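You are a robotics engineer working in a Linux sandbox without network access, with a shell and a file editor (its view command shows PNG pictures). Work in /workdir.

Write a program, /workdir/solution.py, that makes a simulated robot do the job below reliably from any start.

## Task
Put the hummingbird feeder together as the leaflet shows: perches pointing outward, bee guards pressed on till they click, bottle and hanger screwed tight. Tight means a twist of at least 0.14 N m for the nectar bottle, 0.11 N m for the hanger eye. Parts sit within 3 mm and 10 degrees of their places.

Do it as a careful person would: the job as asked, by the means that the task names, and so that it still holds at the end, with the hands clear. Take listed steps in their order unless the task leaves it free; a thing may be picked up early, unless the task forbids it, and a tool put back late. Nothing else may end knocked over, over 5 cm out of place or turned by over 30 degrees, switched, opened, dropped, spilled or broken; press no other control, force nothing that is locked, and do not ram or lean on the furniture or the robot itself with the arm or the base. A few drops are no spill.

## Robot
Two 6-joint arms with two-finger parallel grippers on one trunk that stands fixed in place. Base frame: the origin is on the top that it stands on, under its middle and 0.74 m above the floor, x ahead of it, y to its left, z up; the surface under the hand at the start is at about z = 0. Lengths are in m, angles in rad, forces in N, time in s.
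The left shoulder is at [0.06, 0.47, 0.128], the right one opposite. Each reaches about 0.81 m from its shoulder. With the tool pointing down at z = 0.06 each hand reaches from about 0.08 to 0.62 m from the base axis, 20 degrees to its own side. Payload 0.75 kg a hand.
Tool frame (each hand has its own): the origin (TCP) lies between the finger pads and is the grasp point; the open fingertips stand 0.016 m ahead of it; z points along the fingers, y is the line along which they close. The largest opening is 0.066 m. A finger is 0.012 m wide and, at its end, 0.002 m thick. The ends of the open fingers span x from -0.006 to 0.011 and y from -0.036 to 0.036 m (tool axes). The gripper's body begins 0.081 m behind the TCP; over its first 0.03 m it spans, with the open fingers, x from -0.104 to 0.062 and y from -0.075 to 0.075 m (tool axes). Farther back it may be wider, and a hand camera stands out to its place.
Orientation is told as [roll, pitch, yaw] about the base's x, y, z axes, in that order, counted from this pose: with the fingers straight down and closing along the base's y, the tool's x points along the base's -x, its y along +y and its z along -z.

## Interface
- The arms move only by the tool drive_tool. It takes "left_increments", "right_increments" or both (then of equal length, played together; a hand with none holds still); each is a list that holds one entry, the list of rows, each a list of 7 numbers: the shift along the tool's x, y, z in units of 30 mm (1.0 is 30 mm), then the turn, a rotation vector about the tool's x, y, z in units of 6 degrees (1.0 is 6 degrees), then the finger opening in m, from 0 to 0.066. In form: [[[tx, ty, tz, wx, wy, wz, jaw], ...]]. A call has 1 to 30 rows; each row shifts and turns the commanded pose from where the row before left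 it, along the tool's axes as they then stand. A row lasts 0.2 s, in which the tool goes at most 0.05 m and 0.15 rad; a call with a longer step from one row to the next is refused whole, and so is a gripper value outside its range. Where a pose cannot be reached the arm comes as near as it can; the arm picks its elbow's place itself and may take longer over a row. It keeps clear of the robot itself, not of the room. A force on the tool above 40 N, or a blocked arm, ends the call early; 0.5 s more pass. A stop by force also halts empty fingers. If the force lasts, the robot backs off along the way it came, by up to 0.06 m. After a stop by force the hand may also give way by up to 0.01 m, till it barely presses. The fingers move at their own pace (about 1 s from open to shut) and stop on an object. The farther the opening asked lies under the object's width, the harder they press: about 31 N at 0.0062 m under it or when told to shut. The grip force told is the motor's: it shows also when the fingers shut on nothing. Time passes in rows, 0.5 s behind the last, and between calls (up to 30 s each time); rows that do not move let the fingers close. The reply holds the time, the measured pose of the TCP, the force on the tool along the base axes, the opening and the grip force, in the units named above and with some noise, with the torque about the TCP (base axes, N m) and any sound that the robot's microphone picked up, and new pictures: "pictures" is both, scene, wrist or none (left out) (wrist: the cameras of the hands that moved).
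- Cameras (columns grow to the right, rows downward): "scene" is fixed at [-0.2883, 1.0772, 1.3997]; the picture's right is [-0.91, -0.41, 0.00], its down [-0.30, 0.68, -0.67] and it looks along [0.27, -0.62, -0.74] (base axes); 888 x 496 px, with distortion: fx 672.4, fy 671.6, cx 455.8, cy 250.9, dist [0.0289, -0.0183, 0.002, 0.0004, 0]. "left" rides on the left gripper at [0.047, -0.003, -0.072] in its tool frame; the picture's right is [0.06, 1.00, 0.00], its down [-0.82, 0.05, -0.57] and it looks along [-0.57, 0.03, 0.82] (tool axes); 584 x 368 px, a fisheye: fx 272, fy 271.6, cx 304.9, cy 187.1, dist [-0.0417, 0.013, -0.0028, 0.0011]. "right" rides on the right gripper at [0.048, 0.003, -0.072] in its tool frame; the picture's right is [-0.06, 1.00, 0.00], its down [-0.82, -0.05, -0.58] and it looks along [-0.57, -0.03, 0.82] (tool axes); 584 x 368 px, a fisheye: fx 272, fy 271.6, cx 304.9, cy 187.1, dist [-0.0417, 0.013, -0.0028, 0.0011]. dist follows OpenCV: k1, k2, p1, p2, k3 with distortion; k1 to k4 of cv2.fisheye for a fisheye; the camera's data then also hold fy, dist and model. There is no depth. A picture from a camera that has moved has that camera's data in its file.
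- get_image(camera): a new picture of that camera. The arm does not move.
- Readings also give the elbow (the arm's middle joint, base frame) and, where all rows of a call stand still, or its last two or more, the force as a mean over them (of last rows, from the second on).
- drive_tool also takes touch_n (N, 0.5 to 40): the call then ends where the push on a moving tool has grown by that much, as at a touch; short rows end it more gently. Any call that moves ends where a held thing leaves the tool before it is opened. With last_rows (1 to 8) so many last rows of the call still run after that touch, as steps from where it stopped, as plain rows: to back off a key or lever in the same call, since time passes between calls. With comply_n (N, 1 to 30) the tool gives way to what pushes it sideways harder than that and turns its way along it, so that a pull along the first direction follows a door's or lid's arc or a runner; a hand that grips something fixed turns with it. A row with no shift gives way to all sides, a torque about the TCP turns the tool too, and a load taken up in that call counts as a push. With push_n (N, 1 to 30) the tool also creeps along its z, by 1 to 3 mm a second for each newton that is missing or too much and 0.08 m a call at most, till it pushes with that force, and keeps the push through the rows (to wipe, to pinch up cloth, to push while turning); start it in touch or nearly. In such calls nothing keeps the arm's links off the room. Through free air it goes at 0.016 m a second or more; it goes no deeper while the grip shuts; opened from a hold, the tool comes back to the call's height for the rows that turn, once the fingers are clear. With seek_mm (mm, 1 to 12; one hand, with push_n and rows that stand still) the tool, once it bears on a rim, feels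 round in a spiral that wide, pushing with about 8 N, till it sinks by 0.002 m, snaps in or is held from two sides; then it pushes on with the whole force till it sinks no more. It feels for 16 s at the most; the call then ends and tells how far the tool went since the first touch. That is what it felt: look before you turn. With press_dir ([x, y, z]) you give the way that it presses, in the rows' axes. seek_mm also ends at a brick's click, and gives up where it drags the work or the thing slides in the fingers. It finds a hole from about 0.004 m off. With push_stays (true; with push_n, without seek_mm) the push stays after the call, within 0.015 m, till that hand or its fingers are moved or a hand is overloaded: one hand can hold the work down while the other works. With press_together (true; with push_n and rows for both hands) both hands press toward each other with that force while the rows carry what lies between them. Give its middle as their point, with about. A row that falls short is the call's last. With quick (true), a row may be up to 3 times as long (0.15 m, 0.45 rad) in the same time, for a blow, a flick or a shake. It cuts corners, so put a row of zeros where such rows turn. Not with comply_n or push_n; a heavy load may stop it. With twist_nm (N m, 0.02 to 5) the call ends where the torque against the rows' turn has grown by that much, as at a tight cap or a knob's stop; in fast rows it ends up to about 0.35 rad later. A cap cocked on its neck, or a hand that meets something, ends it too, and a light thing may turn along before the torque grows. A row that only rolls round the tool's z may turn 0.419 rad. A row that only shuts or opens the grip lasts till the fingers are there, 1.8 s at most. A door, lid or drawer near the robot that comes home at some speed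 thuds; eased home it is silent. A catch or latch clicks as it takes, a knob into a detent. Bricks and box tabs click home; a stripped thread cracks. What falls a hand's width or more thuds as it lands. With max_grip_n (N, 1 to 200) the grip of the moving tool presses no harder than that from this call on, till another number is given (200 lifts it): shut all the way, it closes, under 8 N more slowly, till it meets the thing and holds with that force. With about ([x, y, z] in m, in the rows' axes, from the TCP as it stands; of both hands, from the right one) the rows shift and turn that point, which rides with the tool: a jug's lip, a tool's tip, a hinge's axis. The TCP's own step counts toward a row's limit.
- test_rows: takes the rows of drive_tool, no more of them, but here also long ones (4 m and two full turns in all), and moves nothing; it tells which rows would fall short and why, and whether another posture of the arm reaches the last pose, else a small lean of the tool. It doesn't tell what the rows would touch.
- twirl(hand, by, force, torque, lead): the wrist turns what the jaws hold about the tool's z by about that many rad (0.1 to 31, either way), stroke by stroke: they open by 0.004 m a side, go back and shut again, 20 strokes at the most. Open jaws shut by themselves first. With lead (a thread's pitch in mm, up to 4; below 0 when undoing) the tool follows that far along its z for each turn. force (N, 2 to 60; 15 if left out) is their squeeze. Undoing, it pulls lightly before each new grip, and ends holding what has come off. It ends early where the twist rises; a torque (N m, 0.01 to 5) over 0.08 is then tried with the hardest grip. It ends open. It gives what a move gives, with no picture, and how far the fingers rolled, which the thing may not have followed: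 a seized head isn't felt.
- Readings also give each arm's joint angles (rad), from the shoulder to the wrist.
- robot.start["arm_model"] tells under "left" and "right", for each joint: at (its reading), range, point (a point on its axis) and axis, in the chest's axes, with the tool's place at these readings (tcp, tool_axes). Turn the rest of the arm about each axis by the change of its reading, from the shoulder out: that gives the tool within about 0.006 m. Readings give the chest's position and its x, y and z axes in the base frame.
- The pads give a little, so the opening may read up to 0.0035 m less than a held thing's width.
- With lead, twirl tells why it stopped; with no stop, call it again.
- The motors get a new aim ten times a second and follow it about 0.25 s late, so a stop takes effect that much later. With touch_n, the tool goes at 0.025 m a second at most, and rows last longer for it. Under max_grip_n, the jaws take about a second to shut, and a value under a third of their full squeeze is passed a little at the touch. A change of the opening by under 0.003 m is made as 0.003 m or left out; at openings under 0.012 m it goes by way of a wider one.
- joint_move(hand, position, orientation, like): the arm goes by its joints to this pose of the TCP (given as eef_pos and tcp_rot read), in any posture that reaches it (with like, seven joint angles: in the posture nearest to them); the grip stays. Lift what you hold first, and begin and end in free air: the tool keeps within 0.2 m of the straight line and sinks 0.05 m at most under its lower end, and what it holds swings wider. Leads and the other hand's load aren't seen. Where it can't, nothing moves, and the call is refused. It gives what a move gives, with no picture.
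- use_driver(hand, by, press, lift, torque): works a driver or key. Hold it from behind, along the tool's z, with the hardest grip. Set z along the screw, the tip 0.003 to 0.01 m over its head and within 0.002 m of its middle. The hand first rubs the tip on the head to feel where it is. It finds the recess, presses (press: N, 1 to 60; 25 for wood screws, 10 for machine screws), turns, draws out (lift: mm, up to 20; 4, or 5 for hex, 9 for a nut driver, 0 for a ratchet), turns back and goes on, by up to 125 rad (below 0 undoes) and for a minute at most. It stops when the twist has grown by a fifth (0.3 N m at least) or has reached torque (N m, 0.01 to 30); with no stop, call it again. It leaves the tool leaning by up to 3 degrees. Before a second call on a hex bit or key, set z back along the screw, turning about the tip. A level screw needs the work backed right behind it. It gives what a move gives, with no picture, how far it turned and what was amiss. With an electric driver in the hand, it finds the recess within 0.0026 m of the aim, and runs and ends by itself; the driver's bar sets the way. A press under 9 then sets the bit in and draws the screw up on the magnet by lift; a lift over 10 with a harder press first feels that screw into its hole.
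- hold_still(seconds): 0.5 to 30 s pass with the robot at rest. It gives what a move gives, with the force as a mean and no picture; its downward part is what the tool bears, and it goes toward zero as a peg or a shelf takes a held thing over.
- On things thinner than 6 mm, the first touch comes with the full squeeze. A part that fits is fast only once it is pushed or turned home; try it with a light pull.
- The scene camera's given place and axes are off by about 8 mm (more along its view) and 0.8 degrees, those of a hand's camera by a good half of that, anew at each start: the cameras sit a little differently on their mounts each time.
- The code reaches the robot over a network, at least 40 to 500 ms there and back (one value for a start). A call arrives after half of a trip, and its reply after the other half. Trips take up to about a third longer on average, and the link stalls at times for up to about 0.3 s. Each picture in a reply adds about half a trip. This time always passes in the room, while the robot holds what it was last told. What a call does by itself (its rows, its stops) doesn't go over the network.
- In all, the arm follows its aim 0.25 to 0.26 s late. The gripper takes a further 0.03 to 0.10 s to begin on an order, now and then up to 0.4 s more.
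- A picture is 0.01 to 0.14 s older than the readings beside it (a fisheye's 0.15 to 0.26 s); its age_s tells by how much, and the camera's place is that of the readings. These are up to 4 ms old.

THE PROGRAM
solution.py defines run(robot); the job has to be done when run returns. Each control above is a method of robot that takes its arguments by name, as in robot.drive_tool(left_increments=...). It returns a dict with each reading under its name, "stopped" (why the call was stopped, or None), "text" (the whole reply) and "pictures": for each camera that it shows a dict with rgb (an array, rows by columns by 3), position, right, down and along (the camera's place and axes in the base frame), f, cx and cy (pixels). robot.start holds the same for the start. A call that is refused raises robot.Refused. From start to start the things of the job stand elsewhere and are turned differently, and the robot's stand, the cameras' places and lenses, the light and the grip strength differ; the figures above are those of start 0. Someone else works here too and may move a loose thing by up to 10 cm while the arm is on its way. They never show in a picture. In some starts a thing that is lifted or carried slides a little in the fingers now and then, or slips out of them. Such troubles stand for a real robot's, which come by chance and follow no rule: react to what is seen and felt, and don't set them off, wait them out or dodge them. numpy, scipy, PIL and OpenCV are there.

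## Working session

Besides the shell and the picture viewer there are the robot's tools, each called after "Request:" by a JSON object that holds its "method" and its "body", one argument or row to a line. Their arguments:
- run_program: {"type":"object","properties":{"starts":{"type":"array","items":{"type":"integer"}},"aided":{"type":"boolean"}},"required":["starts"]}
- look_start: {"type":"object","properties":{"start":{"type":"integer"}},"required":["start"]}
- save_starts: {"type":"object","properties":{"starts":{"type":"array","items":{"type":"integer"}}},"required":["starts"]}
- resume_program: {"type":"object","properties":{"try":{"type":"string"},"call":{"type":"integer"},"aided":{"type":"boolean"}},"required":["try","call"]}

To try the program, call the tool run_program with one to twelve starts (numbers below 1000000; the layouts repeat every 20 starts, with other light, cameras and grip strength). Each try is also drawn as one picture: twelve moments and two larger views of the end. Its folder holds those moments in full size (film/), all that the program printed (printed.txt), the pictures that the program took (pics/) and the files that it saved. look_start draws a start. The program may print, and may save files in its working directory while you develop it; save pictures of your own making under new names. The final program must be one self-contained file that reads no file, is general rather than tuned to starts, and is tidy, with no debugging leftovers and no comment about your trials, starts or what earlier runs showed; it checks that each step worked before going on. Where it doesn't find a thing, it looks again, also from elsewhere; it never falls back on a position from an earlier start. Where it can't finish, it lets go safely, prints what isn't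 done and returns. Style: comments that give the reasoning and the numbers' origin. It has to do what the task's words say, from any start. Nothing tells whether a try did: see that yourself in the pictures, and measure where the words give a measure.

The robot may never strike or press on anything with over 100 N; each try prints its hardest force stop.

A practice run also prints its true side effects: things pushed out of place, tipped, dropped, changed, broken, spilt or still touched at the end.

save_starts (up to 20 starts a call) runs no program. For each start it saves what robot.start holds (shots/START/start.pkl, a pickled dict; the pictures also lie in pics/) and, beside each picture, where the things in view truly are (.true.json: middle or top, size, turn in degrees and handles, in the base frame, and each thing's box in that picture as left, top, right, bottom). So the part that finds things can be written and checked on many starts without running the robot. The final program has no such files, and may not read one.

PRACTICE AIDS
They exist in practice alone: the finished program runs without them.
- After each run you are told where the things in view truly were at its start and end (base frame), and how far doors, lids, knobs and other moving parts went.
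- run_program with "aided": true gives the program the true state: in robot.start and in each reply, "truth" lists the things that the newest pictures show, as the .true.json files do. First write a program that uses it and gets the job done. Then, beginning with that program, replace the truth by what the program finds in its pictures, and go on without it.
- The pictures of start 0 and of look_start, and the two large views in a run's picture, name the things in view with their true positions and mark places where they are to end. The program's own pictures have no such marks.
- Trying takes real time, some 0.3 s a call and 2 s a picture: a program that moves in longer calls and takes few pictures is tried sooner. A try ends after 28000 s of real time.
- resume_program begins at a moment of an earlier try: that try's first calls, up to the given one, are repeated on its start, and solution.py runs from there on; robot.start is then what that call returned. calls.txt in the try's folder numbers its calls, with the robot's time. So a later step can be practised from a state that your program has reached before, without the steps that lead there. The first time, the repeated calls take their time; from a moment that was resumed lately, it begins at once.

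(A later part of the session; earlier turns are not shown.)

```bash
cd /workdir && cat src/90_job.py
```

```text
# ---------------------------------------------------------------------------
# The job.
# ---------------------------------------------------------------------------

KEEP_CLEAR = 0.125      # round the basin's middle: the perches reach to 114 mm
ATTEMPTS = 2            # at each step
ROLL = 2.8              # the wrist's way to either side in a stroke
BOTTLE_LOOSE, BOTTLE_HOME = 40 * MM, 32 * MM    # its mouth's height before and after screwing
BOSS_TOP = 24.3 * MM    # on the moat


def spun(height):
    """A seat on the axis of a round part, at every turn."""
    return np.array([shift(z=height) @ turn("z", yaw * DEG) for yaw in ROUND])


def handy(hands):
    """A cost for spots on the table that is low where one of these hands works well."""
    return lambda points: 20 * np.min([np.maximum(np.abs(norm(points[:, :2] - SHOULDER[hand][:2]) - 0.4) - 0.1, 0)
                                       for hand in hands], 0)


class Assembler(Handler):
    @property
    def basin(self):
        return self.world.basin

    def persist(self, step, *arguments):
        """Do a step, putting things in order again after each failed attempt."""
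        for self.attempt in range(ATTEMPTS):
            try:
                if self.attempt:
                    self.recover()
                return step(*arguments)
            except Trouble as trouble:
                log("TROUBLE", trouble, [a.reply["time_s"] for a in self.arms]); print("T:", trouble, end="; "); save(self, "trouble%d" % CALLS[0], False)  #D
                if self.attempt == ATTEMPTS - 1:
                    raise

    def recover(self):
        """Empty the hands, and find what has gone from the map."""
        for arm in self.arms:
            if arm.push:
                arm.bear_down(0)
            if arm.held and not arm.gripping:
                self.world.forget(arm.held)
                arm.held = None
            if arm.held:
                thing = arm.held
                self.put_down(arm, self.nearest_rest(arm, thing))
        if not self.world.complete():
            self.search(self.world.complete, self.world.lost_at)

    def fetch(self, kind):
        """A loose part of that kind: the one farthest to a side, as it has the least choice."""
        if not self.world.loose(kind) and not self.search(lambda: self.world.loose(kind), self.world.lost_at):
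            raise Trouble(f"a {kind.name} is not to be found")
        return max(self.world.loose(kind), key=lambda thing: abs(thing.middle[1]))

    def in_the_way(self, site):
        """The loose things that lie where the feeder or the fingers will be."""
        return [thing for thing in self.world.things if thing.parent is None and thing.kind is not BASIN
                and norm(apply(thing.pose, thing.kind.cloud)[:, :2] - site[:2, 3]).min()
                < (KEEP_CLEAR - 0.02 if thing.kind in (FLOWER, GUARD) else KEEP_CLEAR)]

    def choose_site(self):
        """A place for the basin where both hands reach all of it from above,
        with its pegs on the diagonals, and little to be cleared away."""
        def cost(site):
            reach = [norm(site[:2, 3] - SHOULDER[hand][:2]) for hand in HANDS]
            blocking = [{BLOCK: 100, BOTTLE: 1.5}.get(thing.kind, 0.5) for thing in self.in_the_way(site)]
            return sum(blocking) + 4000 * (max(reach[0] - 0.505, 0) ** 2 + max(reach[1] - 0.49, 0) ** 2)

        self.site = min((on_table(x, y, np.pi / 4) for x in np.arange(0.21, 0.3, 0.01)
                         for y in np.arange(-0.05, 0.031, 0.01)), key=cost)
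        log("site", self.site[:2, 3], [t.kind.name for t in self.in_the_way(self.site)])  #D

    def clear_site(self):
        for _ in self.world.things:
            for thing in [thing for thing in self.in_the_way(self.site) if thing.kind is not BLOCK][:1]:
                side = "left" if thing.kind in (FLOWER, PERCH) else "right"
                self.lay_aside(thing, [thing.kind.rests[thing.rest]], handy([side]))

    def set_up_basin(self):
        basin = self.fetch(BASIN)
        self.clear_site()
        if norm(basin.pose[:2, 3] - self.site[:2, 3]) > 0.012 or abs(wrap(heading(basin.pose) - np.pi / 4, np.pi / 2)) > 0.15:
            self.shift_to(basin, np.array([self.site @ spoke for spoke in SPOKES]))
        self.calibration.places.append(np.r_[basin.pose[:2, 3], heading(basin.pose)])
        for arm in self.arms:
            self.calibrate(arm, 6, (0.16, 0.2, 0.26))
        basin.local = on_table(*self.calibration.places[-1])
        for thing in self.world.things:
            thing.range = np.inf

    def measure(self, thing, view):
        """Measure the basin or a part on it anew, so that it is known in the
        same picture as what the hand holds. False if too little of it shows."""
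        shape, pose = thing.kind.close, thing.pose
        others = self.world.before(view, apply(pose, shape.middle), shape.radius, thing)
        middle = frame(p=apply(pose, shape.middle))
        upright = middle @ turn("z", heading(pose)) @ frame(p=-shape.middle)
        first = thing.levelled if thing is self.basin else upright
        spread = np.r_[4 * MM, 4 * MM, 3 * MM, 0.01, 0.01, {BASIN: 0.04, EYE: 0.2}.get(thing.kind, 0.001)]
        fits = []
        for guess in [first, pose] + [frame(p=sign * 4 * MM * axis) @ first for axis in np.eye(3) for sign in (1, -1)]:
            fits.append(view.fit(shape, guess, spread, others, reaches=(10, 7, 5, 3, 2, 2)))
            if fits[-1].share > 0.78:
                break
        fit = max(fits, key=lambda fit: fit.share + fit.inner / 2)
        log("  see", thing.kind.name, "share %.2f %.2f n %d tries %d" % (fit.share, fit.inner, fit.count, len(fits)), "z %.1f" % (fit.place[2, 3] * 1e3), "tilt", (fit.place[2, :2] * 1e3).round(), "d", (apply(fit.place, shape.middle) - middle[:3, 3]).round(4) * 1e3, snap("see", view, [fit]))  #D
        if len(shape.mesh.outline(view.picture, inv(view.camera) @ pose, view.covers(others))["pixels"]) < 70:
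            return False
        if fit.share < 0.5:
            raise Trouble(f"the {thing.kind.name} is not where it was")
        thing.attach(thing.parent, fit.place)
        return True

    def take_for(self, thing, base, seats, **options):
        """Take a part so that it can be put on one of the seats of base. If it
        lies out of that hand's reach or on a wrong side, it is first laid elsewhere."""
        def plan():
            return self.plan(thing, base.pose @ seats, **options)

        for _ in range(3):
            move = plan()
            if move and move.cost < 10:
                break
            points = (base.pose @ seats)[:, :2, 3]
            hand = min(HANDS, key=lambda hand: norm(points - SHOULDER[hand][:2]).min() + 0.02 * (hand == "left"))
            self.lay_aside(thing, sorted(thing.kind.rests, key=lambda rest: -rest[2, 2] * (thing.kind is not BOTTLE)), handy([hand]))
        move = self.take(thing, plan)
        return move.arm, seats[move.goal]

    def line_up(self, arm, base, seat, entry, aside=0.0):
        """Bring the held part over its seat, just clear of what it goes onto,
        and return the tool's pose with the part home. The first look is taken
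        that far aside, so that the part does not hide the seat."""
        thing = arm.held

        def home():
            return base.pose @ seat @ inv(thing.local)

        view = self.travel(arm, shift(z=entry + 16 * MM) @ home() @ shift(-aside), look=True)
        for attempt in range(6):
            self.check_held(arm, view)
            if not (attempt and aside):
                self.measure(base, view)
            off = (inv(base.pose @ seat) @ thing.pose)[:3, 3]
            log("  line up", off * 1e3)  #D
            if attempt and norm(off[:2]) < (0.35 + 0.1 * attempt) * MM:
                break
            arm.follow(arm.line(shift(z=entry + 11 * MM) @ home(), 0.01))
            arm.settle(shift(z=entry + 3 * MM) @ home(), thing.local[:3, 3], 0.4 * MM)
            view = arm.follow([], look=True)
        return home()

    def lower_onto(self, arm, base, seat, entry, short=0.0, grope=0.7 * MM, aside=0.0):
        """Slide the held part down to its seat, or to that much above it.
        Where it stands on the rim instead, places that far round are tried."""
        for attempt in range(7):
            tried = shift(*(grope * (attempt > 1) * turn("z", 2.4 * attempt)[:3, 0])) @ seat
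            home = self.line_up(arm, base, tried, entry, aside)
            for height in (entry - 6 * MM, short - 2 * MM):
                arm.follow(arm.line(shift(z=height) @ home, 2 * MM), rest=3)
                above = arm.pose[2, 3] - home[2, 3]
                log("  down", (arm.pose[:3, 3] - home[:3, 3]) * 1e3, arm.reply[arm.hand + "_wrist_force"])  #D
                if above > max(height, short) + 3.2 * MM:
                    break
            else:
                return
            log("  BLOCKED")  #D
            arm.follow(arm.line(shift(z=entry + 14 * MM) @ home, 4 * MM))
        raise Trouble(f"the {arm.held.kind.name} does not go on")

    def press_home(self, arm):
        """Bear down ever harder, short of the 40 N that stop the arm, till it snaps."""
        for push in (6, 11, 16, 21, 25, 29, 33):
            arm.bear_down(push)
            log("  press", push, (arm.pose[:3, 3] - arm.target[:3, 3]) * 1e3, arm.reply[arm.hand + "_wrist_force"])  #D
            snapped = "snap" in arm.reply["text"] or "click" in arm.reply["text"]
            if snapped:
                break
        arm.bear_down(0)
        return snapped

    def confirm(self, thing, seat, view):
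        """Check that a part that was let go sits on its seat."""
        self.measure(self.basin, view)
        others = self.world.before(view, thing.middle, thing.kind.radius, thing)
        fit = view.fit(thing.kind, thing.parent.pose @ seat, np.r_[[2 * MM] * 3, 0.1, 0.1, 0.2], others)
        off = inv(thing.parent.pose @ seat) @ fit.place
        log("  seated", "share %.2f %.2f" % (fit.share, fit.inner), off[:3, 3] * 1e3, np.degrees(untwist(off)[3:]).round(1), snap("seated", view, [fit]))  #D
        if fit.share < 0.5 or norm(off[:3, 3]) > 3 * MM:
            self.world.forget(thing)
            raise Trouble(f"the {thing.kind.name} is not on its seat")
        thing.local = seat

    def vacant(self, kind, radius, height, yaws):
        """The seats on the spokes that no part of that kind has yet."""
        taken = [thing.local[:3, 3] for thing in self.world.all(kind) if thing.parent is self.basin]
        seats = [spoke @ shift(radius, 0, height) @ turn("z", yaw * DEG) for spoke in SPOKES for yaw in yaws]
        return np.array([seat for seat in seats if all(norm(seat[:3, 3] - point) > 0.02 for point in taken)])

    def add_flower(self):
        thing = self.fetch(FLOWER)
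        arm, seat = self.take_for(thing, self.basin, self.vacant(FLOWER, PORT, 28 * MM, range(0, 360, 20)))
        self.lower_onto(arm, self.basin, seat, PORT_TOP - seat[2, 3])
        self.confirm(thing, seat, self.let_go(arm, self.basin))

    def add_guard(self):
        thing = self.fetch(GUARD)
        arm, seat = self.take_for(thing, self.basin, self.vacant(GUARD, PORT, 33 * MM, ROUND))
        self.lower_onto(arm, self.basin, seat, PORT_TOP - seat[2, 3], short=1.5 * MM)
        if not self.press_home(arm):
            raise Trouble("a bee guard does not click")
        self.confirm(thing, seat, self.let_go(arm, self.basin))

    def add_perch(self):
        self.clear_site()
        thing = self.fetch(PERCH)
        arm, seat = self.take_for(thing, self.basin, self.vacant(PERCH, PEG, 4.5 * MM, [0]))
        self.lower_onto(arm, self.basin, seat, PEG_TOP - seat[2, 3])
        self.confirm(thing, seat, self.let_go(arm, self.basin))

    def stand_bottle(self):
        """Stand the bottle on the start of the collar's thread."""
        bottle = self.fetch(BOTTLE)
        # The hand that holds the bottle cannot see the collar, so it looks before.
        self.measure(self.basin, self.look_at(self.basin.middle, 0.18, self.arms[1:]))
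        arm, seat = self.take_for(bottle, self.basin, spun(BOTTLE_LOOSE))
        self.lower_onto(arm, self.basin, seat, COLLAR_TOP - BOTTLE_LOOSE, grope=2.8 * MM)
        self.let_go(arm, self.basin)

    def roll_start(self, arm, pose, grips):
        """The grip on an upright part that leaves the wrist the longest way clockwise."""
        tools = on_table(*pose[:2, 3], heading(pose)) @ shift(z=pose[2, 3]) @ grips.tool
        roll = SIDE[arm.hand] * inverse(arm.hand, tools)[:, 5]
        if np.isnan(roll).all():
            raise Trouble(f"the {arm.hand} arm cannot reach the top of the feeder")
        return tools[np.argmin(np.where(roll > -ROLL, roll, np.inf))]

    def regrip(self, arm, thing, grips):
        """Open, go back and take a part that stands on its thread anew."""
        arm.jaw = min(grips.width[0] + 0.028, WIDEST)
        if norm((inv(thing.pose) @ arm.pose)[:2, 3]) > 0.01:
            self.measure(thing, self.travel(arm, shift(z=0.04) @ self.roll_start(arm, thing.pose, grips), look=True))
        tool = self.roll_start(arm, thing.pose, grips)
        arm.follow(arm.sweep(arm.goal, inverse(arm.hand, shift(z=8 * MM) @ tool)))
        arm.settle(shift(z=5 * MM) @ tool, np.zeros(3), 1.5 * MM)
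        self.measure(thing, arm.follow([], look=True))
        arm.settle(self.roll_start(arm, thing.pose, grips), np.zeros(3), 0.7 * MM)
        arm.set_jaw(grips.width[0] - SQUEEZE)
        log("  regrip", arm.opening, arm.reply[arm.hand + "_grip_force"], (inv(arm.pose) @ thing.pose)[:3, 3] * 1e3)  #D
        if not arm.gripping or abs(arm.opening + 1.5 * MM - grips.width[0]) > 4 * MM:
            arm.set_jaw(WIDEST)
            raise Trouble(f"the grip on the {thing.kind.name} failed")

    def stroke(self, arm, thing, twists, more):
        """Turn the gripped part clockwise as far as the wrist goes, or till the
        twist is that much over what it was running free: then True."""
        def roll(angle, count=1):
            arm.follow(arm.goal + np.outer(np.arange(1, count + 1), [0, 0, 0, 0, 0, SIDE[arm.hand] * angle]), rest=2)
            # The thread draws the hand down; the push is to stay the same.
            arm.follow(arm.line(shift(z=min(arm.pose[2, 3] - arm.target[2, 3], 0)) @ arm.target))
            log("    roll %.2f z %.1f tq %.2f lag %.0f" % (arm.goal[5], arm.pose[2, 3] * 1e3, twist_now(), (arm.goal - arm.q)[5] * 1e3), tr(arm, thing.kind.name), tr(arm, "basin"))  #D
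            return twist_now()

        def twist_now():
            return arm.reply[arm.hand + "_wrist_torque"][2]

        grasp = inv(arm.pose) @ thing.pose
        # The push holds the basin on the table: it slips at about 0.03 N m per N.
        arm.bear_down(14)
        rise, high = 0.0, 0
        while SIDE[arm.hand] * arm.goal[5] < ROLL - 0.05 and high < 3:
            room = ROLL - SIDE[arm.hand] * arm.goal[5]
            if rise > 0.1 and arm.push < 18:
                arm.bear_down(18)
            twists.append(roll(min(room, 0.42) / 3, 3) if rise < 0.1 else roll(0.012 if rise > more else 0.05))
            rise = twists[-1] - min(np.median(twists[:8]), 0.16)
            high = high + 1 if rise > more else 0
        arm.follow([np.r_[arm.goal[:5], arm.q[5]]])
        arm.bear_down(0)
        thing.attach(thing.parent, arm.pose @ grasp)
        arm.set_jaw(min(arm.opening + 0.028, WIDEST))
        return high == 3

    def screw(self, arm, thing, grips, more, strokes):
        """Screw a part down, stroke by stroke, till it is tight."""
        twists = []
        for _ in range(strokes):
            if not arm.gripping:
                self.regrip(arm, thing, grips)
            if self.stroke(arm, thing, twists, more):
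                break
        else:
            raise Trouble(f"the {thing.kind.name} does not come tight")
        return arm.move([0, 0, 0.035], look=True)

    def tighten_bottle(self):
        bottle = self.world.all(BOTTLE)[0]
        arm = min(self.arms, key=lambda arm: norm(bottle.pose[:2, 3] - SHOULDER[arm.hand][:2]) + 0.02 * (arm.hand == "left"))
        self.park(self.other(arm))
        view = self.screw(arm, bottle, BY_CAP, 0.25, 6)
        self.measure(self.basin, view)
        self.measure(bottle, view)
        log("bottle at", bottle.local[:3, 3] * 1e3)  #D

    def add_moat(self):
        moat, bottle = self.fetch(MOAT), self.world.all(BOTTLE)[0]
        arm, seat = self.take_for(moat, bottle, spun(CAP_TOP), lift=STUD_TOP - CAP_TOP + 0.02)
        self.lower_onto(arm, bottle, seat, STUD_TOP - CAP_TOP, aside=0.028)
        self.confirm(moat, seat, self.let_go(arm, bottle, rise=0.03))

    def add_eye(self):
        eye, moat = self.fetch(EYE), self.world.all(MOAT)[0]
        arm, _ = self.take_for(eye, moat, spun(BOSS_TOP + 8 * MM), grips=BY_NUT, lift=0.02)
        seats = spun(BOSS_TOP + 7 * MM)
        roll = SIDE[arm.hand] * inverse(arm.hand, moat.pose @ seats @ inv(eye.local))[:, 5]
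        seat = seats[np.argmin(np.where(roll > -ROLL, roll, np.inf))]
        home = self.line_up(arm, moat, seat, 3 * MM)
        for z in (2, 0, -2, -4):  #D
            arm.follow(arm.line(shift(z=z * MM) @ home, 1 * MM), rest=3)  #D
            log("  down", z, (arm.pose[:3, 3] - home[:3, 3]) * 1e3, arm.reply[arm.hand + "_wrist_force"])  #D
        save(self, "eyeon")  #D
        eye.attach(moat, eye.pose)
        arm.held = None
        view = self.screw(arm, eye, BY_NUT, 0.2, 24)
        self.measure(moat, view)
        self.measure(eye, view)
        log("eye at", eye.local[:3, 3] * 1e3)  #D
```

```bash
cd /workdir && cat src/10_geometry.py src/20_kinematics.py src/60_arm.py
```

```text
import collections
import itertools

import cv2
import numpy as np
from scipy.ndimage import gaussian_filter1d, minimum_filter1d, uniform_filter
from scipy.spatial.transform import Rotation

MM = 1e-3
DEG = np.pi / 180
HANDS = ("left", "right")


class Trouble(Exception):
    """A step did not work; the caller tries again or gives up."""


# ---------------------------------------------------------------------------
# Poses are 4 x 4 matrices; a twist is a shift followed by a rotation vector.
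# ---------------------------------------------------------------------------

def frame(R=None, p=None):
    T = np.eye(4)
    if R is not None:
        T[:3, :3] = R
    if p is not None:
        T[:3, 3] = p
    return T


def shift(x=0.0, y=0.0, z=0.0):
    return frame(p=(x, y, z))


def turn(axis, angle):
    """Rotation about the axis 'x', 'y' or 'z'."""
    i, j = {"x": (1, 2), "y": (2, 0), "z": (0, 1)}[axis]
    T = np.eye(4)
    T[i, i] = T[j, j] = np.cos(angle)
    T[j, i] = np.sin(angle)
    T[i, j] = -T[j, i]
    return T


def inv(T):
    return frame(T[:3, :3].T, -T[:3, :3].T @ T[:3, 3])


def apply(T, points):
    return points @ T[:3, :3].T + T[:3, 3]


def twist(x):
    return frame(Rotation.from_rotvec(x[3:]).as_matrix(), x[:3])


def untwist(T):
    return np.r_[T[:3, 3], Rotation.from_matrix(T[:3, :3]).as_rotvec()]


def on_table(x, y, yaw):
    return shift(x, y) @ turn("z", yaw)


def heading(T):
    return np.arctan2(T[1, 0], T[0, 0])


def wrap(angle, period=2 * np.pi):
    return (angle + period / 2) % period - period / 2


def norm(v):
    return np.linalg.norm(v, axis=-1)


def between(A, B, share):
    """The pose that share of the way from A to B."""
    return A @ twist(share * untwist(inv(A) @ B))


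# The tool pose that the robot reports as roll = pitch = yaw = 0.
DOWN = np.diag([-1.0, 1.0, -1.0, 1.0])


# ---------------------------------------------------------------------------
# Kinematics. Lengths and ranges are those of robot.start["arm_model"]; the
# six joints are waist, shoulder, elbow, forearm roll, wrist pitch, hand roll.
# ---------------------------------------------------------------------------

SIDE = {"left": -1, "right": 1}          # the left arm mirrors the right one
SHOULDER = {hand: np.array([0.06, -0.47 * side, 0.1281]) for hand, side in SIDE.items()}
UPPER_ARM = np.array([0.06, 0.0, 0.3])
FOREARM = 0.3
WRIST_TO_TCP = 0.19968

# Narrower than the true ranges: off the stops, off the stretched elbow
# (0.196) and off the straight wrist (0), where the arm cannot be steered.
JOINT_LOW = np.array([-1.6, -1.4, 0.50, -2.0, 0.40, -2.95])
JOINT_HIGH = np.array([2.6, 1.17, 2.75, 2.0, 2.12, 2.95])


def links(hand, q):
    """The frames behind each of the six joints, and the tool's."""
    side = SIDE[hand]
    waist = frame(p=SHOULDER[hand]) @ turn("z", side * q[0])
    shoulder = waist @ turn("y", q[1])
    elbow = shoulder @ frame(p=UPPER_ARM) @ turn("y", q[2])
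    forearm = elbow @ shift(z=FOREARM) @ turn("z", side * q[3])
    wrist = forearm @ turn("y", q[4])
    roll = wrist @ turn("z", side * q[5])
    return waist, shoulder, elbow, forearm, wrist, roll, roll @ shift(z=WRIST_TO_TCP)


def forward(hand, q):
    return links(hand, q)[-1]


def inverse(hand, T):
    """Joint angles (elbow up, wrist bent down) for a tool pose or an array
    of them; NaN where it is out of reach."""
    x, y, z = np.moveaxis(T[..., :3, 3] - T[..., :3, 2] * WRIST_TO_TCP - SHOULDER[hand], -1, 0)
    upper, crank = norm(UPPER_ARM), np.arctan2(UPPER_ARM[0], UPPER_ARM[2])
    cos = (x * x + y * y + z * z - upper ** 2 - FOREARM ** 2) / (2 * upper * FOREARM)
    bend = np.arccos(np.where(np.abs(cos) <= 1, cos, np.nan))
    waist = np.arctan2(y, x)
    shoulder = (np.arctan2(np.hypot(x, y), z) - crank
                - np.arctan2(FOREARM * np.sin(bend), upper + FOREARM * cos))
    # The rows of the tool's rotation as the forearm sees it.
    slope, turned = (shoulder + bend + crank)[..., None], waist[..., None]
    out = np.cos(turned) * T[..., 0, :3] + np.sin(turned) * T[..., 1, :3]
    across = np.cos(turned) * T[..., 1, :3] - np.sin(turned) * T[..., 0, :3]
    under = np.cos(slope) * out - np.sin(slope) * T[..., 2, :3]
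    ahead = np.sin(slope) * out + np.cos(slope) * T[..., 2, :3]
    side = SIDE[hand]
    return np.stack([side * waist, shoulder, bend + crank,
                     side * np.arctan2(across[..., 2], under[..., 2]),
                     np.arccos(np.clip(ahead[..., 2], -1, 1)),
                     side * np.arctan2(ahead[..., 1], -ahead[..., 0])], -1)


def strain(q):
    """How awkward a posture is: it grows toward the limits, and is inf beyond."""
    room = np.minimum(q - JOINT_LOW, JOINT_HIGH - q)
    cost = (np.maximum(1 - room / [0.3, 0.3, 0.55, 1.6, 0.45, 0.4], 0) ** 2 @ [1, 1, 3, 2, 2, 0.5])
    return np.where((room >= 0).all(-1), cost, np.inf)


def joint_axes(hand, q):
    """A point on each joint's axis and its direction, in the base frame."""
    frames, side = links(hand, q)[:6], SIDE[hand]
    axes = [F[:3, 1] if k in (1, 2, 4) else side * F[:3, 2] for k, F in enumerate(frames)]
    return np.array([F[:3, 3] for F in frames]), np.array(axes)


def reading(reply, hand):
    """The six joint angles; the reply's third is a place holder."""
    return np.delete(reply[hand + "_joint angles"], 2)


# ---------------------------------------------------------------------------
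# One arm. All poses and joint angles here are true ones; the calibration's
# zeros and the joints' slack are added only when rows are made of them.
# ---------------------------------------------------------------------------

# A joint stays put till its aim is this far ahead of it (friction over
# stiffness), so the aim is led by as much in the way that the joint moves.
SLACK = np.array([0.0045, 0.012, 0.007, 0.002, 0.003, 0.004])
# How far each joint sags (rad) per metre of lever; fitted to the readings.
WRIST_SAG = np.array([0, 0.04, 0.025, 0, 0, 0])
HAND_SAG = np.array([0, 0, 0, 0.116, 0.03, 0])
HAND_WEIGHT = np.array([-0.02, 0, -0.1])
# N m per rad that a joint's aim is ahead; at the tool this is about 1 N per mm.
STIFFNESS = np.array([43, 265, 227, 78, 37, 25])


class Arm:
    def __init__(self, robot, hand, calibration):
        self.robot, self.hand, self.calibration = robot, hand, calibration
        self.note(robot.start)
        self.jaw = WIDEST
        self.goal = self.q          # where the arm was last sent
        self.aim = None             # the commanded pose
        self.anchored = False       # whether that is known exactly
        self.way = np.zeros(6)      # the sense in which each joint last moved
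        self.bias = np.zeros(6)     # the sag that is left, learnt from the readings
        self.push = 0.0             # the force with which the fingertips are to bear down
        self.held = None

    def note(self, reply):
        self.reply = reply
        self.read = reading(reply, self.hand)
        self.opening = reply[self.hand + "_opening"]

    @property
    def q(self):
        return self.read + self.calibration.zeros(self.hand)

    @property
    def pose(self):
        return forward(self.hand, self.q)

    @property
    def target(self):
        return forward(self.hand, self.goal)

    @property
    def gripping(self):
        return self.reply[self.hand + "_grip_force"] > 3 and self.opening > 4 * MM

    def balls(self, q, opening=None):
        """Balls round the arm and what it holds."""
        extra = finger_balls(max(self.opening, self.jaw) if opening is None else opening)
        if self.held:
            points = apply(self.held.local, self.held.kind.cloud[::4])
            extra = np.r_[extra, np.c_[points, np.full(len(points), 2 * MM)]]
        return arm_balls(self.hand, q, extra)

    def command_for(self, q):
        # The sag grows with the levers of the wrist and of the hand.
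        points, axes = joint_axes(self.hand, q)
        wrist, hand, tip = (np.cross(axes, point - points)[:, 2] for point in
                            (points[4], *apply(forward(self.hand, q), np.array([HAND_WEIGHT, FINGERTIP]))))
        # Merely aiming lower would also push sideways, and drag the work along.
        sag = WRIST_SAG * wrist + HAND_SAG * hand - self.push * tip / STIFFNESS
        return q - self.calibration.zeros(self.hand) + sag + self.bias + SLACK * self.way

    def call(self, control, **arguments):
        self.note(getattr(self.robot, control)(**arguments))
        count_call(self, control)  #D
        return self.reply

    def anchor(self):
        """Rows are steps from the commanded pose, which the robot does not
        tell; a joint move to where the arm is makes it known."""
        self.way[:] = 0
        q = self.command_for(self.goal)
        self.aim, self.anchored = forward(self.hand, q), True
        angles = Rotation.from_matrix((self.aim @ DOWN)[:3, :3]).as_euler("xyz")
        self.call("joint_move", hand=self.hand, position=self.aim[:3, 3].tolist(),
                  orientation=angles.tolist(), like=np.insert(q, 2, 0).tolist())

    def lose_aim(self):
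        """After a stop or a push the command is only about where the arm is."""
        self.way[:] = 0
        self.goal, self.anchored = self.q, False
        self.aim = forward(self.hand, self.command_for(self.goal))

    def rows(self, start, poses):
        steps = [untwist(inv(A) @ B) for A, B in zip([start] + poses, poses)]
        return [(step / np.repeat([0.03, 6 * DEG], 3)).tolist() + [self.jaw] for step in steps]

    def follow(self, path, look=False, rest=0, **options):
        """Go through the joint angles in path, one row each (more if a step
        is too long for a row). With look, the last reply brings a picture."""
        if np.isnan(path).any():
            raise Trouble(f"the {self.hand} arm cannot reach there")
        poses = [self.aim]
        for q in path:
            moved = q - self.goal
            self.way = np.where(np.abs(moved) > 1e-4, np.sign(moved), self.way)
            self.goal, pose = q, forward(self.hand, self.command_for(q))
            step = untwist(inv(poses[-1]) @ pose)
            count = int(max(norm(step[:3]) / 0.049, norm(step[3:]) / 0.148)) + 1
            poses += [between(poses[-1], pose, (k + 1) / count) for k in range(count)]
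        # A picture is up to 0.26 s old and the joints creep, so the arm rests first.
        poses += poses[-1:] * max(rest, 5 * look)
        for first in range(0, len(poses) - 1, 30):
            part = poses[first + 1:first + 31]
            wanted = {"pictures": "wrist"} if look and first + 31 >= len(poses) else {}
            self.call("drive_tool", **{self.hand + "_increments": [self.rows(self.aim, part)]},
                      **wanted, **options)
            self.aim = part[-1]
            fell_short = "out of reach" in self.reply["text"] or "would meet" in self.reply["text"]
            if self.reply["stopped"] or fell_short:
                log("STOP", self.hand, self.reply["stopped"], extra_text(self.reply))  #D
                self.lose_aim()
                if options:
                    return None
                raise Trouble(f"the {self.hand} arm stopped: {self.reply['stopped'] or 'out of reach'}")
        return View(self, self.reply["pictures"][self.hand]) if look else None

    def line(self, T, step=0.02, start=None):
        """Joint angles along the straight line to the tool pose T."""
        start = self.target if start is None else start
        way = untwist(inv(start) @ T)
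        count = int(max(norm(way[:3]) / step, norm(way[3:]) / 0.13)) + 1
        return inverse(self.hand, np.array([start @ twist(way * (k + 1) / count) for k in range(count)]))

    def sweep(self, a, b):
        """Joint angles from a to b, all joints evenly, in steps of one row."""
        poses = np.array([forward(self.hand, q) for q in np.linspace(a, b, 7)])
        steps = np.array([untwist(inv(A) @ B) for A, B in zip(poses, poses[1:])])
        count = int(6 * max(norm(steps[:, :3]).max() / 0.04, norm(steps[:, 3:]).max() / 0.135)) + 1
        return np.linspace(a, b, count + 1)[1:]

    def approach(self, T, back=8 * MM):
        """A path that comes down on T with every joint moving, so that all
        lag alike each time and what is left can be learnt as bias."""
        end = inverse(self.hand, T)
        run = end - inverse(self.hand, shift(z=back) @ T)
        run = np.where(np.abs(run) > 0.004, run, np.where(run < -0.001, -0.004, 0.004))
        return np.array([end - run * share for share in (1, 1, 0.6, 0.3, 0.1, 0)])

    def settle(self, T, point=FINGERTIP, within=0.7 * MM, tries=4):
        """Bring the tool to T, judged at that point of it, by the readings."""
        for _ in range(tries):
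            self.follow(self.approach(T), rest=3)
            miss = norm(apply(self.pose, point) - apply(T, point))
            if miss < within:
                break
            self.bias = np.clip(self.bias + 0.7 * (self.goal - self.q), -0.03, 0.03)

    def move(self, offset, step=0.02, **options):
        """Go straight on by this offset, told in the base axes."""
        return self.follow(self.line(frame(p=offset) @ self.target, step), **options)

    def bear_down(self, push, rest=3):
        self.push = push
        self.follow([self.goal], rest=rest)

    def set_jaw(self, jaw, look=False):
        self.jaw = float(np.clip(jaw, 0, WIDEST))
        return self.follow([], look, rest=2)

    def look(self):
        return View(self, self.robot.get_image(camera=self.hand)["pictures"][self.hand])
```

```bash
cd /workdir && cat src/80_handling.py src/70_motion.py
```

```text
# ---------------------------------------------------------------------------
# Taking things and putting them somewhere.
# ---------------------------------------------------------------------------

HOVER = 45 * MM         # above a grip, for a close look before the hand goes down
SQUEEZE = 6 * MM        # the jaws are told this much under a width: about 30 N
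LET_GO = 7 * MM         # and this much over it to let go
# How far a held part may be from where it was last seen (tool axes): the
# pads fix it across the jaws, but it can slide and swing between them.
IN_HAND = np.r_[2 * MM, 0.7 * MM, 2 * MM, 0.02, 0.06, 0.04]

Move = collections.namedtuple("Move", "arm grip width opening within goal cost")


class Handler(Scout):
    def effort(self, arm, tools, lift, level=0.17):
        """Joint angles and cost of tool poses: inf where they or the poses
        that much above are out of reach, or the jaws do not close level."""
        q = inverse(arm.hand, tools)
        lean = np.arccos(np.clip(-tools[..., 2, 2], -1, 1))
        fine = (np.abs(tools[..., 2, 1]) < level) & (lean < 65 * DEG)
        fine &= np.isfinite(strain(inverse(arm.hand, shift(z=lift) @ tools)))
        return q, np.where(fine, strain(q) + (lean / (35 * DEG)) ** 2, np.inf)

    def opening_for(self, arm, thing, tool, width, spare):
        """The widest fitting opening with which the hand can come down on a thing."""
        floor = thing.pose[2, 3] - thing.levelled[2, 3]
        for more in (26, 18, 12):
            opening = min(width + more * MM, WIDEST)
            balls = np.concatenate([arm_balls(arm.hand, inverse(arm.hand, shift(z=lift) @ tool), finger_balls(opening))
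                                    for lift in (0, 15 * MM, HOVER)])
            if self.world.clearance(arm, balls, floor=floor, spare=spare * (more > 12), alone=True) > 0:
                return opening
        return None

    def plan(self, thing, goals, extra=0.0, grips=None, arms=None, lift=0.03):
        """The easiest Move that brings a thing to one of the goal poses, which
        cost that much extra; None if there is none."""
        grips, options = grips or thing.kind.grips, []
        for arm in arms or self.arms:
            picks = thing.pose @ grips.tool
            q, cost = self.effort(arm, picks, HOVER)
            cost += grips.cost + 0.1 * norm(q - arm.goal) + self.whim(len(q))
            usable = np.nonzero(np.isfinite(cost))[0]
            ends, total = self.effort(arm, goals[:, None] @ grips.tool[usable], lift)
            total = 1.5 * total + cost[usable] + 0.05 * norm(ends - q[usable]) + np.reshape(extra, (-1, 1))
            options += [(total[m, n], arm, usable[n], m, ends[m, n]) for m, n in zip(*np.nonzero(np.isfinite(total)))]
        options.sort(key=lambda option: option[0])
        openings, blocked = {}, set()
        for cost, arm, n, m, end in options:
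            if (arm, n) not in openings:
                openings[arm, n] = self.opening_for(arm, thing, thing.pose @ grips.tool[n], grips.width[n], 3 * MM)
            # Many grips of a round part end in the same posture.
            posture = (arm, *np.round(end, 3))
            if openings[arm, n] and posture not in blocked:
                balls = arm_balls(arm.hand, end, finger_balls(grips.width[n] + LET_GO))
                if self.world.clearance(arm, balls, ignore=[thing], spare=3 * MM, alone=True) > 0:
                    return Move(arm, grips.tool[n], grips.width[n], openings[arm, n], grips.within, m, cost)
                blocked.add(posture)
        return None

    def take(self, thing, plan):
        """Pick a thing up as plan() says. It is asked anew after each look,
        as the thing may lie otherwise than was thought."""
        view = None
        for _ in range(5):
            move = plan()
            if move is None:
                raise Trouble(f"no way to take the {thing.kind.name}")
            arm, hover = move.arm, shift(z=HOVER) @ thing.pose @ move.grip
            off = untwist(inv(arm.target) @ hover)
            if view and thing.view is view and view.hand == arm.hand and norm(off[:3]) < 0.02 and norm(off[3:]) < 0.3:
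                break
            self.park(self.other(arm))
            arm.jaw = max(move.opening, min(move.width + 0.03, WIDEST))
            view = self.travel(arm, hover, look=True)
            self.world.update(view)
            log("hover", thing.kind.name, arm.hand, "cost %.1f" % move.cost, "q", arm.goal.round(2), thing.view is view, snap("hover", view))  #D
            if thing not in self.world.things:
                raise Trouble(f"the {thing.kind.name} is no longer there")
        else:
            self.world.forget(thing)
            raise Trouble(f"the {thing.kind.name} cannot be made out")
        arm.jaw = move.opening
        arm.follow(arm.line(shift(z=20 * MM) @ thing.pose @ move.grip))
        arm.settle(shift(z=12 * MM) @ thing.pose @ move.grip, within=1.5 * MM)
        # Each picture starts from the same guess, lest errors add up.
        guess, spread = thing.pose, thing.kind.spread * [0.4, 0.4, 0.5, 1, 1, 0.3]
        for _ in range(3):
            arm.settle(thing.pose @ move.grip, within=0.7 * move.within[0], tries=3)
            view = arm.follow([], look=True)
            others = self.world.before(view, thing.middle, thing.kind.radius, thing)
            fit = view.fit(thing.kind.close, guess, spread, others)
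            if fit.share > thing.kind.share:
                thing.local = fit.place
            off = apply(inv(view.tool) @ thing.pose @ move.grip, FINGERTIP) - FINGERTIP
            log("  at grip", "share %.2f" % fit.share, "off", off * 1e3, "lag", (arm.pose[:3, 3] - arm.target[:3, 3]) * 1e3, "z %.1f" % ((thing.pose - thing.levelled)[2, 3] * 1e3), snap("grip", view, [fit]))  #D
            if fit.share > thing.kind.share and (np.abs(off) < move.within).all():
                break
        else:
            if fit.share < 0.35 or norm(off) > 4 * MM:
                arm.move([0, 0, HOVER])
                raise Trouble(f"the {thing.kind.name} is not between the fingers")
        arm.set_jaw(move.width - SQUEEZE)
        log("  grip", arm.opening, arm.reply[arm.hand + "_grip_force"])  #D
        if not arm.gripping or abs(arm.opening + 1.5 * MM - move.width) > 4 * MM:
            arm.set_jaw(move.opening)
            arm.move([0, 0, HOVER])
            raise Trouble(f"the grip on the {thing.kind.name} failed")
        # The jaws have pushed the part to their middle.
        across = apply(inv(arm.pose) @ thing.pose @ move.grip, FINGERTIP)[1]
        thing.parent, thing.local, arm.held = arm, shift(y=-across) @ inv(arm.pose) @ thing.pose, thing
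        self.check_held(arm, arm.move([0, 0, 18 * MM], 6 * MM, look=True))
        return move

    def check_held(self, arm, view):
        """Measure how the part sits between the fingers."""
        thing = arm.held
        if not arm.gripping:
            raise Trouble(f"the {thing.kind.name} has slipped out of the fingers")

        def fit_from(slide, swing):
            guess = view.tool @ frame(p=FINGERTIP + slide) @ turn("y", swing) @ frame(p=-FINGERTIP) @ thing.local
            return view.fit(thing.kind.close, guess, IN_HAND, axes=view.tool @ frame(p=FINGERTIP), reaches=(5, 3, 2, 2))

        fit = fit_from(np.zeros(3), 0)
        if fit.share < 0.75:
            fit = max([fit] + [fit_from(np.array([x, 0, z]) * MM, swing) for x, z in ((0, 0), (-3, 0), (3, 0), (0, 3), (0, -3), (0, 6))
                               for swing in (-0.25, 0, 0.25)], key=lambda f: f.count * (1.15 if f is fit else 1))
        change = untwist(inv(view.tool) @ fit.place @ inv(thing.local)) if fit.count else 0  #D
        log("  held", "share %.2f %.2f n %d" % (fit.share, fit.inner, fit.count), "d", (apply(inv(view.tool) @ fit.place, thing.kind.middle) - apply(thing.local, thing.kind.middle)) * 1e3, np.degrees(change[3:]).round(1) if fit.count else 0, snap("held", view, [fit]))  #D
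        if fit.share > 0.5:
            thing.local = inv(view.tool) @ fit.place
        return fit.share > 0.5

    def let_go(self, arm, parent=None, rise=HOVER):
        """Open the jaws, rise, and look at what was left."""
        thing = arm.held
        thing.attach(parent, thing.pose)
        arm.held, thing.range = None, np.inf
        arm.set_jaw(arm.opening + 1.5 * MM + LET_GO)
        arm.move([0, 0, 15 * MM], 5 * MM)
        arm.jaw = min(arm.jaw + 0.02, WIDEST)
        return arm.follow(self.raised(arm, arm.goal, arm.target[2, 3] + rise - 0.035), look=True)

    def put_down(self, arm, goal):
        thing = arm.held
        view = self.travel(arm, shift(z=18 * MM) @ goal @ inv(thing.local), look=True)
        self.check_held(arm, view)
        tool = goal @ inv(thing.local)
        arm.settle(shift(z=9 * MM) @ tool, within=1.5 * MM)
        # A little too deep: the soft joints give way, and nothing is dropped.
        arm.follow(arm.line(shift(z=-2 * MM) @ tool, 3 * MM))
        log("  put", (arm.pose[:3, 3] - tool[:3, 3]) * 1e3)  #D
        view = self.let_go(arm)
        self.world.update(view)
        log("  left at", thing.view is view, (thing.pose[:3, 3] - goal[:3, 3]) * 1e3, snap("left", view))  #D

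    def free_spots(self, thing, cost):
        """A few well separated places with room for a thing and the fingers,
        cheapest first by cost(points)."""
        points = CELLS[::2, ::2].reshape(-1, 3)
        room = thing.kind.radius + 0.022
        free = ((gaps(ROBOT, points) > room + 0.04) & (norm(points - self.site[:3, 3]) > KEEP_CLEAR + thing.kind.radius + 0.01)
                & (points[:, 0] < 0.56 - thing.kind.radius) & (points[:, 0] > 0.07) & (np.abs(points[:, 1]) < 0.5))
        for other in self.world.things:
            if other is not thing:
                free &= norm(points[:, :2] - other.middle[:2]) > room + other.kind.radius
        points, spots = points[free], []
        for point in points[np.argsort(cost(points))]:
            if len(spots) < 8 and all(norm(point - spot) > 0.035 for spot in spots):
                spots.append(point)
        return np.array(spots)

    def shift_to(self, thing, goals, extra=0.0):
        move = self.take(thing, lambda: self.plan(thing, goals, extra))
        self.put_down(move.arm, goals[move.goal])

    def lay_aside(self, thing, rests, onward):
        """Move a thing to a free spot, in the first of these rests that it can
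        be brought into; onward(points) is the cost of going on from there."""
        def cost(points):
            reach = np.min([norm(points[:, :2] - arm_reach) for arm_reach in shoulders], 0)
            return onward(points) + 3 * norm(points - thing.middle) + 30 * np.maximum(reach - 0.52, 0)

        shoulders = [SHOULDER[hand][:2] for hand in HANDS if norm(thing.middle[:2] - SHOULDER[hand][:2]) < 0.55]
        shoulders = shoulders or [SHOULDER["left" if thing.middle[1] > 0 else "right"][:2]]
        spots = self.free_spots(thing, cost)
        for rest in rests:
            centred = frame(p=-apply(rest, thing.kind.middle) * [1, 1, 0]) @ rest
            goals = np.array([on_table(*spot[:2], yaw * DEG) @ centred for spot in spots for yaw in ROUND[::2]])
            extra = np.repeat(cost(spots), len(ROUND[::2]))
            if self.plan(thing, goals, extra):
                return self.shift_to(thing, goals, extra)
        raise Trouble(f"there is nowhere to put the {thing.kind.name}")

    def nearest_rest(self, arm, thing):
        """A pose on a free spot in which the hand can leave what it holds."""
        spots = self.free_spots(thing, lambda points: norm(points - thing.middle)
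                                + 3 * np.maximum(norm(points[:, :2] - SHOULDER[arm.hand][:2]) - 0.5, 0))
        goals = np.array([on_table(*spot[:2], yaw * DEG) @ frame(p=-apply(rest, thing.kind.middle) * [1, 1, 0]) @ rest
                          for rest in thing.kind.rests for spot in spots for yaw in ROUND[::2]])
        q, cost = self.effort(arm, goals @ inv(thing.local), 0.03, level=0.4)
        for k in np.argsort(cost + 0.3 * norm(q - arm.goal) + np.arange(len(goals)) / 100):
            balls = arm_balls(arm.hand, q[k], finger_balls(arm.opening + LET_GO)) if np.isfinite(cost[k]) else None
            if balls is not None and self.world.clearance(arm, balls, floor=-2 * MM, alone=True) > 0:
                return goals[k]
        raise Trouble(f"there is nowhere to put the {thing.kind.name}")


# ---------------------------------------------------------------------------
# Getting about and looking about.
# ---------------------------------------------------------------------------

TRAVEL_GAP = 15 * MM        # a fast arm strays about 10 mm from its path


class Scout:
    """Moves the arms clear of what is on the map, and fills the map."""

    def __init__(self, robot):
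        self.robot, self.calibration = robot, Calibration(robot.start)
        self.arms = [Arm(robot, hand, self.calibration) for hand in HANDS]
        self.world = World(self.arms)
        self.attempt = 0        # at the present step
        self.height = 0.12      # of an empty hand under way, till the map is made

    def whim(self, count):
        """Chance costs for a choice of postures, so that a new attempt differs from a failed one."""
        return min(self.attempt, 3) * np.random.default_rng(self.attempt).random(count)

    def raised(self, arm, q, height):
        """A path from q till nothing of the hand or its load is under that
        height: straight up as far as it reaches, then by the shoulder."""
        balls = arm.balls(q)
        rise, T = height - (balls[:, 2] - balls[:, 3]).min(), forward(arm.hand, q)
        path = [q]
        count = int(np.ceil(max(rise, 0) / 0.025))
        for k in range(1, count + 1):
            above = inverse(arm.hand, shift(z=rise * k / count) @ T)
            if not np.isfinite(strain(above)):
                above = path[-1] - [0, rise / count / norm(T[:2, 3] - SHOULDER[arm.hand][:2]), 0, 0, 0, 0]
            path.append(above)

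    def route(self, arm, end):
        """The lowest clear path to the joint angles end: up, across and down."""
        def gap(path):
            return min(self.world.clearance(arm, arm.balls(q)) for q in path)

        # A load is carried low, so that it comes to no harm should it slip.
        heights = [h for h in (0.022, 0.04, 0.056, 0.07) if arm.held] + [self.height, 0.12, 0.17, 0.25]
        least = [min(gap([q]), TRAVEL_GAP) - 3 * MM for q in (arm.goal, end)]
        best = (0, None)
        for height in heights:
            up, down = self.raised(arm, arm.goal, height), self.raised(arm, end, height)[::-1]
            if gap(up) < min(least[0], 2 * MM) or gap(down) < min(least[1], 2 * MM):
                continue
            straight = arm.line(forward(arm.hand, down[0]), 0.035, forward(arm.hand, up[-1]))
            middles = [arm.sweep(up[-1], down[0])]
            if np.isfinite(strain(straight)).all() and np.abs(np.diff(np.r_[up[-1:], straight], axis=0)).max() < 0.3:
                middles.insert(0, straight)
            # Else round by the side, drawn in toward the shoulder.
            drawn_in = (up[-1] + down[0]) / 2 + [0, -0.4, 0.4, 0, 0, 0]
            middles.append(np.r_[arm.sweep(up[-1], drawn_in), arm.sweep(drawn_in, down[0])])
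            for middle in middles:
                path = np.r_[up[1:], middle, down[1:]]
                room = gap(middle) - min(gap(up[-1:]), gap(down[:1]), TRAVEL_GAP) + 2 * MM
                if room > 0 and (gap(middle) > TRAVEL_GAP or height > 0.2):
                    return path
                best = max(best, (gap(middle), path), key=lambda option: option[0])
        if best[1] is None:
            raise Trouble(f"there is no clear way for the {arm.hand} arm")
        return best[1]

    def travel(self, arm, T, look=False):
        """Go to the tool pose T, with the other arm out of the way."""
        end = inverse(arm.hand, T)
        if not np.isfinite(strain(end)):
            raise Trouble(f"the {arm.hand} arm cannot reach there")
        if not arm.anchored:
            arm.anchor()
        return arm.follow(self.route(arm, end), look)

    def park(self, arm):
        T = shift(0.27, -0.5 * SIDE[arm.hand], 0.24) @ DOWN
        if norm(arm.target[:3, 3] - T[:3, 3]) > 0.01:
            self.travel(arm, T)

    def other(self, arm):
        return self.arms[1 - self.arms.index(arm)]

    def viewpoints(self, arm, point, distance, tilts=(-40, -25, -10, 5, 20, 35), aside=0.25):
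        """Postures in which the camera sees a point from that far, that much
        (rad) off the picture's middle, away from the fingers; and how steeply."""
        mount = self.calibration.mount(arm.hand)
        poses = np.array([turn("z", yaw * DEG) @ turn("y", tilt * DEG) @ DOWN for yaw in ROUND for tilt in tilts])
        cameras = poses @ mount
        aims = cameras[:, :3, 2] * np.cos(aside) - cameras[:, :3, 1] * np.sin(aside)
        poses[:, :3, 3] = point - distance * aims - cameras[:, :3, 3]
        q = inverse(arm.hand, poses)
        fine = np.isfinite(strain(q))
        return q[fine], -aims[fine, 2]

    def airy(self, arm, q):
        """Whether a posture is fit for looking from."""
        balls = arm.balls(q)
        return ((balls[:, 2] - balls[:, 3]).min() > 0.75 * self.height
                and (balls[:, 0] + balls[:, 3] - balls[:, 2] / 2).max() < (0.5 if self.height > 0.1 else 0.7)
                and self.world.clearance(arm, balls, alone=True) > 0.02)

    def look_at(self, point, distance=0.27, arms=None):
        """Look at a point with the arm that does it best."""
        options = []
        for arm in arms or self.arms:
            for farther in (0, 0.06, 0.12):
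                q, steep = self.viewpoints(arm, point, distance + farther)
                cost = (strain(q) + 6 * (1 - steep) + 25 * farther + 0.4 * norm(q - arm.goal)
                        + self.whim(len(q)))
                options += zip(cost, itertools.repeat(arm), q)
        for _, arm, q in sorted(options, key=lambda option: option[0]):
            if self.airy(arm, q):
                self.park(self.other(arm))
                arm.jaw = arm.jaw if arm.held else WIDEST
                return self.travel(arm, forward(arm.hand, q), look=True)
        return None

    def search(self, done, near=None):
        """Look over the table, beginning near a point, till done() is true."""
        world = self.world
        reach = np.min([norm(CELLS[..., :2] - SHOULDER[hand][:2]) for hand in HANDS], 0)
        area = (reach < 0.72) & (gaps(ROBOT, CELLS) > 0.02) & (CELLS[..., 0] < 0.67)
        world.seen[:] = False
        while not done():
            left = area & ~world.seen & (CELLS[..., 0] < world.leaflet)
            # The thickest patch of unseen cells that is near comes first.
            worth = uniform_filter(left.astype(float), 17) * left
            if left.sum() < 30:
                return False
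            start = self.last if near is None else near
            cell = CELLS.reshape(-1, 3)[np.argmax(worth / (0.3 + norm(CELLS - start)) ** (1 if near is None else 6))]
            view = self.look_at(cell if world.seen.any() or near is None else near)
            if view:
                world.update(view)
                log("search", view.hand, cell[:2], left.sum(), len(world.things))  #D
            world.seen |= norm(CELLS - cell) < (0.04 if view else 0.08)
            self.last = cell
        return True

    def spot_basin(self, view):
        """The middle of the largest red patch, if it is as large as the basin."""
        for middle, size in sorted(view.blobs(BASIN), key=lambda blob: -blob[1].prod()):
            spot = view.ground(middle, 0.02)
            if size.max() / view.picture.focal[0] * norm(spot - view.camera[:3, 3]) > 0.095:
                return spot, (middle, size)
        return None, None

    def find_basin(self, arm):
        """Roughly where the basin is, without trust in the calibration."""
        for x, y in [(0.3, 0), (0.4, -0.15), (0.2, -0.15), (0.2, 0.15), (0.4, 0.15), (0.3, -0.35), (0.3, 0.35)]:
            view = self.look_at(np.array([x, y, 0]), 0.3, [arm])
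            spot = self.spot_basin(view)[0] if view else None
            if spot is not None:
                return spot
        raise Trouble("the basin is not to be seen")

    def calibrate(self, arm, count, distances):
        """Add that many views of the basin, each as unlike the others as may be."""
        calibration, used = self.calibration, []
        spot = np.r_[calibration.places[-1][:2], 0.02] if calibration.places else self.find_basin(arm)
        self.park(self.other(arm))
        arm.jaw = WIDEST
        for attempt in range(2 * count + 4):
            q = np.concatenate([self.viewpoints(arm, spot, distance, aside=aside)[0]
                                for distance in distances for aside in (0.1, 0.3)])
            novelty = np.min([norm((q - u) * [2, 2, 2, 2, 2, 0.6]) for u in used], 0) if used else -norm(q - arm.goal)
            order = np.argsort(0.5 * strain(q) - novelty)
            used.append(next((q[k] for k in order if self.airy(arm, q[k])), None))
            if used[-1] is None:
                break
            view = self.travel(arm, forward(arm.hand, used[-1]), look=True)
            seen, blob = self.spot_basin(view)
            fits = [view.locate(BASIN, blob, BASIN.rests, UNCALIBRATED)] if blob else []
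            if calibration.places:
                fits.append(view.fit(BASIN, on_table(*calibration.places[-1]), UNCALIBRATED, reaches=(10, 7, 4, 3, 2, 2)))
            fit = max(filter(None, fits), key=lambda f: f.share + f.inner / 2, default=None)
            log("cal", arm.hand, fit and round(fit.share, 2), fit and fit.count, end="; ")  #D
            if fit and fit.share > 0.7 and fit.count > 60:
                calibration.add(arm.hand, view.read, fit)
                spot, count = np.r_[calibration.places[-1][:2], 0.02], count - 1
                if count == 0:
                    return
            else:
                spot = self.find_basin(arm) if seen is None else seen
        raise Trouble(f"the {arm.hand} camera cannot be calibrated on the basin")

    def survey(self):
        for arm in self.arms:
            arm.anchor()
        for arm in self.arms:
            self.calibrate(arm, 6, (0.2, 0.26, 0.33))
        self.last = np.r_[self.calibration.places[-1][:2], 0]
        self.search(lambda: False)
        self.height = 0.075
```

Request:
{"method": "resume_program", "body": {
  "try": "015_start1",
  "call": 431,
  "aided": true
}}

```text
start 1: the program ran to its end; ended at 2290 s after 607 calls; force stops 0; side effects: none; picture: runs/018_start1/film.png
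truly, at the start (base frame, m): feeder basin middle [0.363, 0.059, 0.023], turned -4.0 degrees; feeder flower middle [0.348, 0.358, 0.005], turned -146.0 degrees; feeder perch middle [0.474, 0.23, 0.007], turned -147.0 degrees; feeder flower middle [0.27, 0.231, 0.005], turned 33.0 degrees; feeder perch middle [0.221, 0.419, 0.007], turned 115.0 degrees; feeder flower middle [0.409, -0.114, 0.005], turned -7.0 degrees; feeder perch middle [0.591, 0.309, 0.007], turned -138.0 degrees; feeder flower middle [0.218, 0.128, 0.005], turned -43.0 degrees; feeder perch middle [0.506, 0.088, 0.007], turned 71.0 degrees; ant moat middle [0.406, -0.187, 0.012], turned -69.0 degrees; bee guard middle [0.445, -0.301, 0.008], turned -177.0 degrees; bee guard middle [0.471, -0.086, 0.008], turned -141.0 degrees; bee guard middle [0.327, -0.079, 0.008], turned 33.0 degrees; bee guard middle [0.608, -0.238, 0.008], turned -133.0 degrees; nectar bottle middle [0.271, -0.229, 0.028], turned -97.0 degrees; hanger eye middle [0.507, -0.381, 0.007], turned -149.0 degrees
truly, at the end (base frame, m): feeder basin middle [0.192, -0.031, 0.023], turned -51.0 degrees; feeder flower middle [0.227, -0.003, 0.033], turned 167.0 degrees; feeder perch middle [0.12, -0.089, 0.011], turned -141.0 degrees; feeder flower middle [0.162, 0.005, 0.033], turned -1.0 degrees; feeder perch middle [0.263, 0.026, 0.011], turned 39.0 degrees; feeder flower middle [0.22, -0.067, 0.033], turned -1.0 degrees; feeder perch middle [0.134, 0.041, 0.011], turned 129.0 degrees; feeder flower middle [0.155, -0.06, 0.033], turned -71.0 degrees; feeder perch middle [0.249, -0.103, 0.011], turned -51.0 degrees; ant moat middle [0.192, -0.031, 0.174], turned -37.0 degrees; bee guard middle [0.22, -0.067, 0.041], turned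 -135.0 degrees; bee guard middle [0.163, 0.005, 0.041], turned -113.0 degrees; bee guard middle [0.156, -0.06, 0.041], turned 43.0 degrees; bee guard middle [0.228, -0.003, 0.041], turned -99.0 degrees; nectar bottle middle [0.192, -0.031, 0.114], turned -5.0 degrees; hanger eye middle [0.192, -0.031, 0.208], turned -168.0 degrees
stand_bottle t= 1178.9; tighten_bottle t= 1349.2; add_moat t= 1417.1; eyeon t= 1556.4; T: the hanger eye is not where it was; T: a hanger eye is not to be found; Traceback (most recent call last):
  File "solution.py", line 1984, in run
    s.persist(step); save(s, step.__name__)
    ~~~~~~~~~^^^^^^
  File "solution.py", line 1610, in persist
    return step(*arguments)
  File "solution.py", line 1893, in add_eye
    eye, moat = self.fetch(EYE), self.world.all(MOAT)[0]
                ~~~~~~~~~~^^^^^
  File "solution.py", line 1633, in fetch
    raise Trouble(f"a {kind.name} is not to be found")
<run_path>.Trouble: a hanger eye is not to be found

fail t= 2290.1;
```

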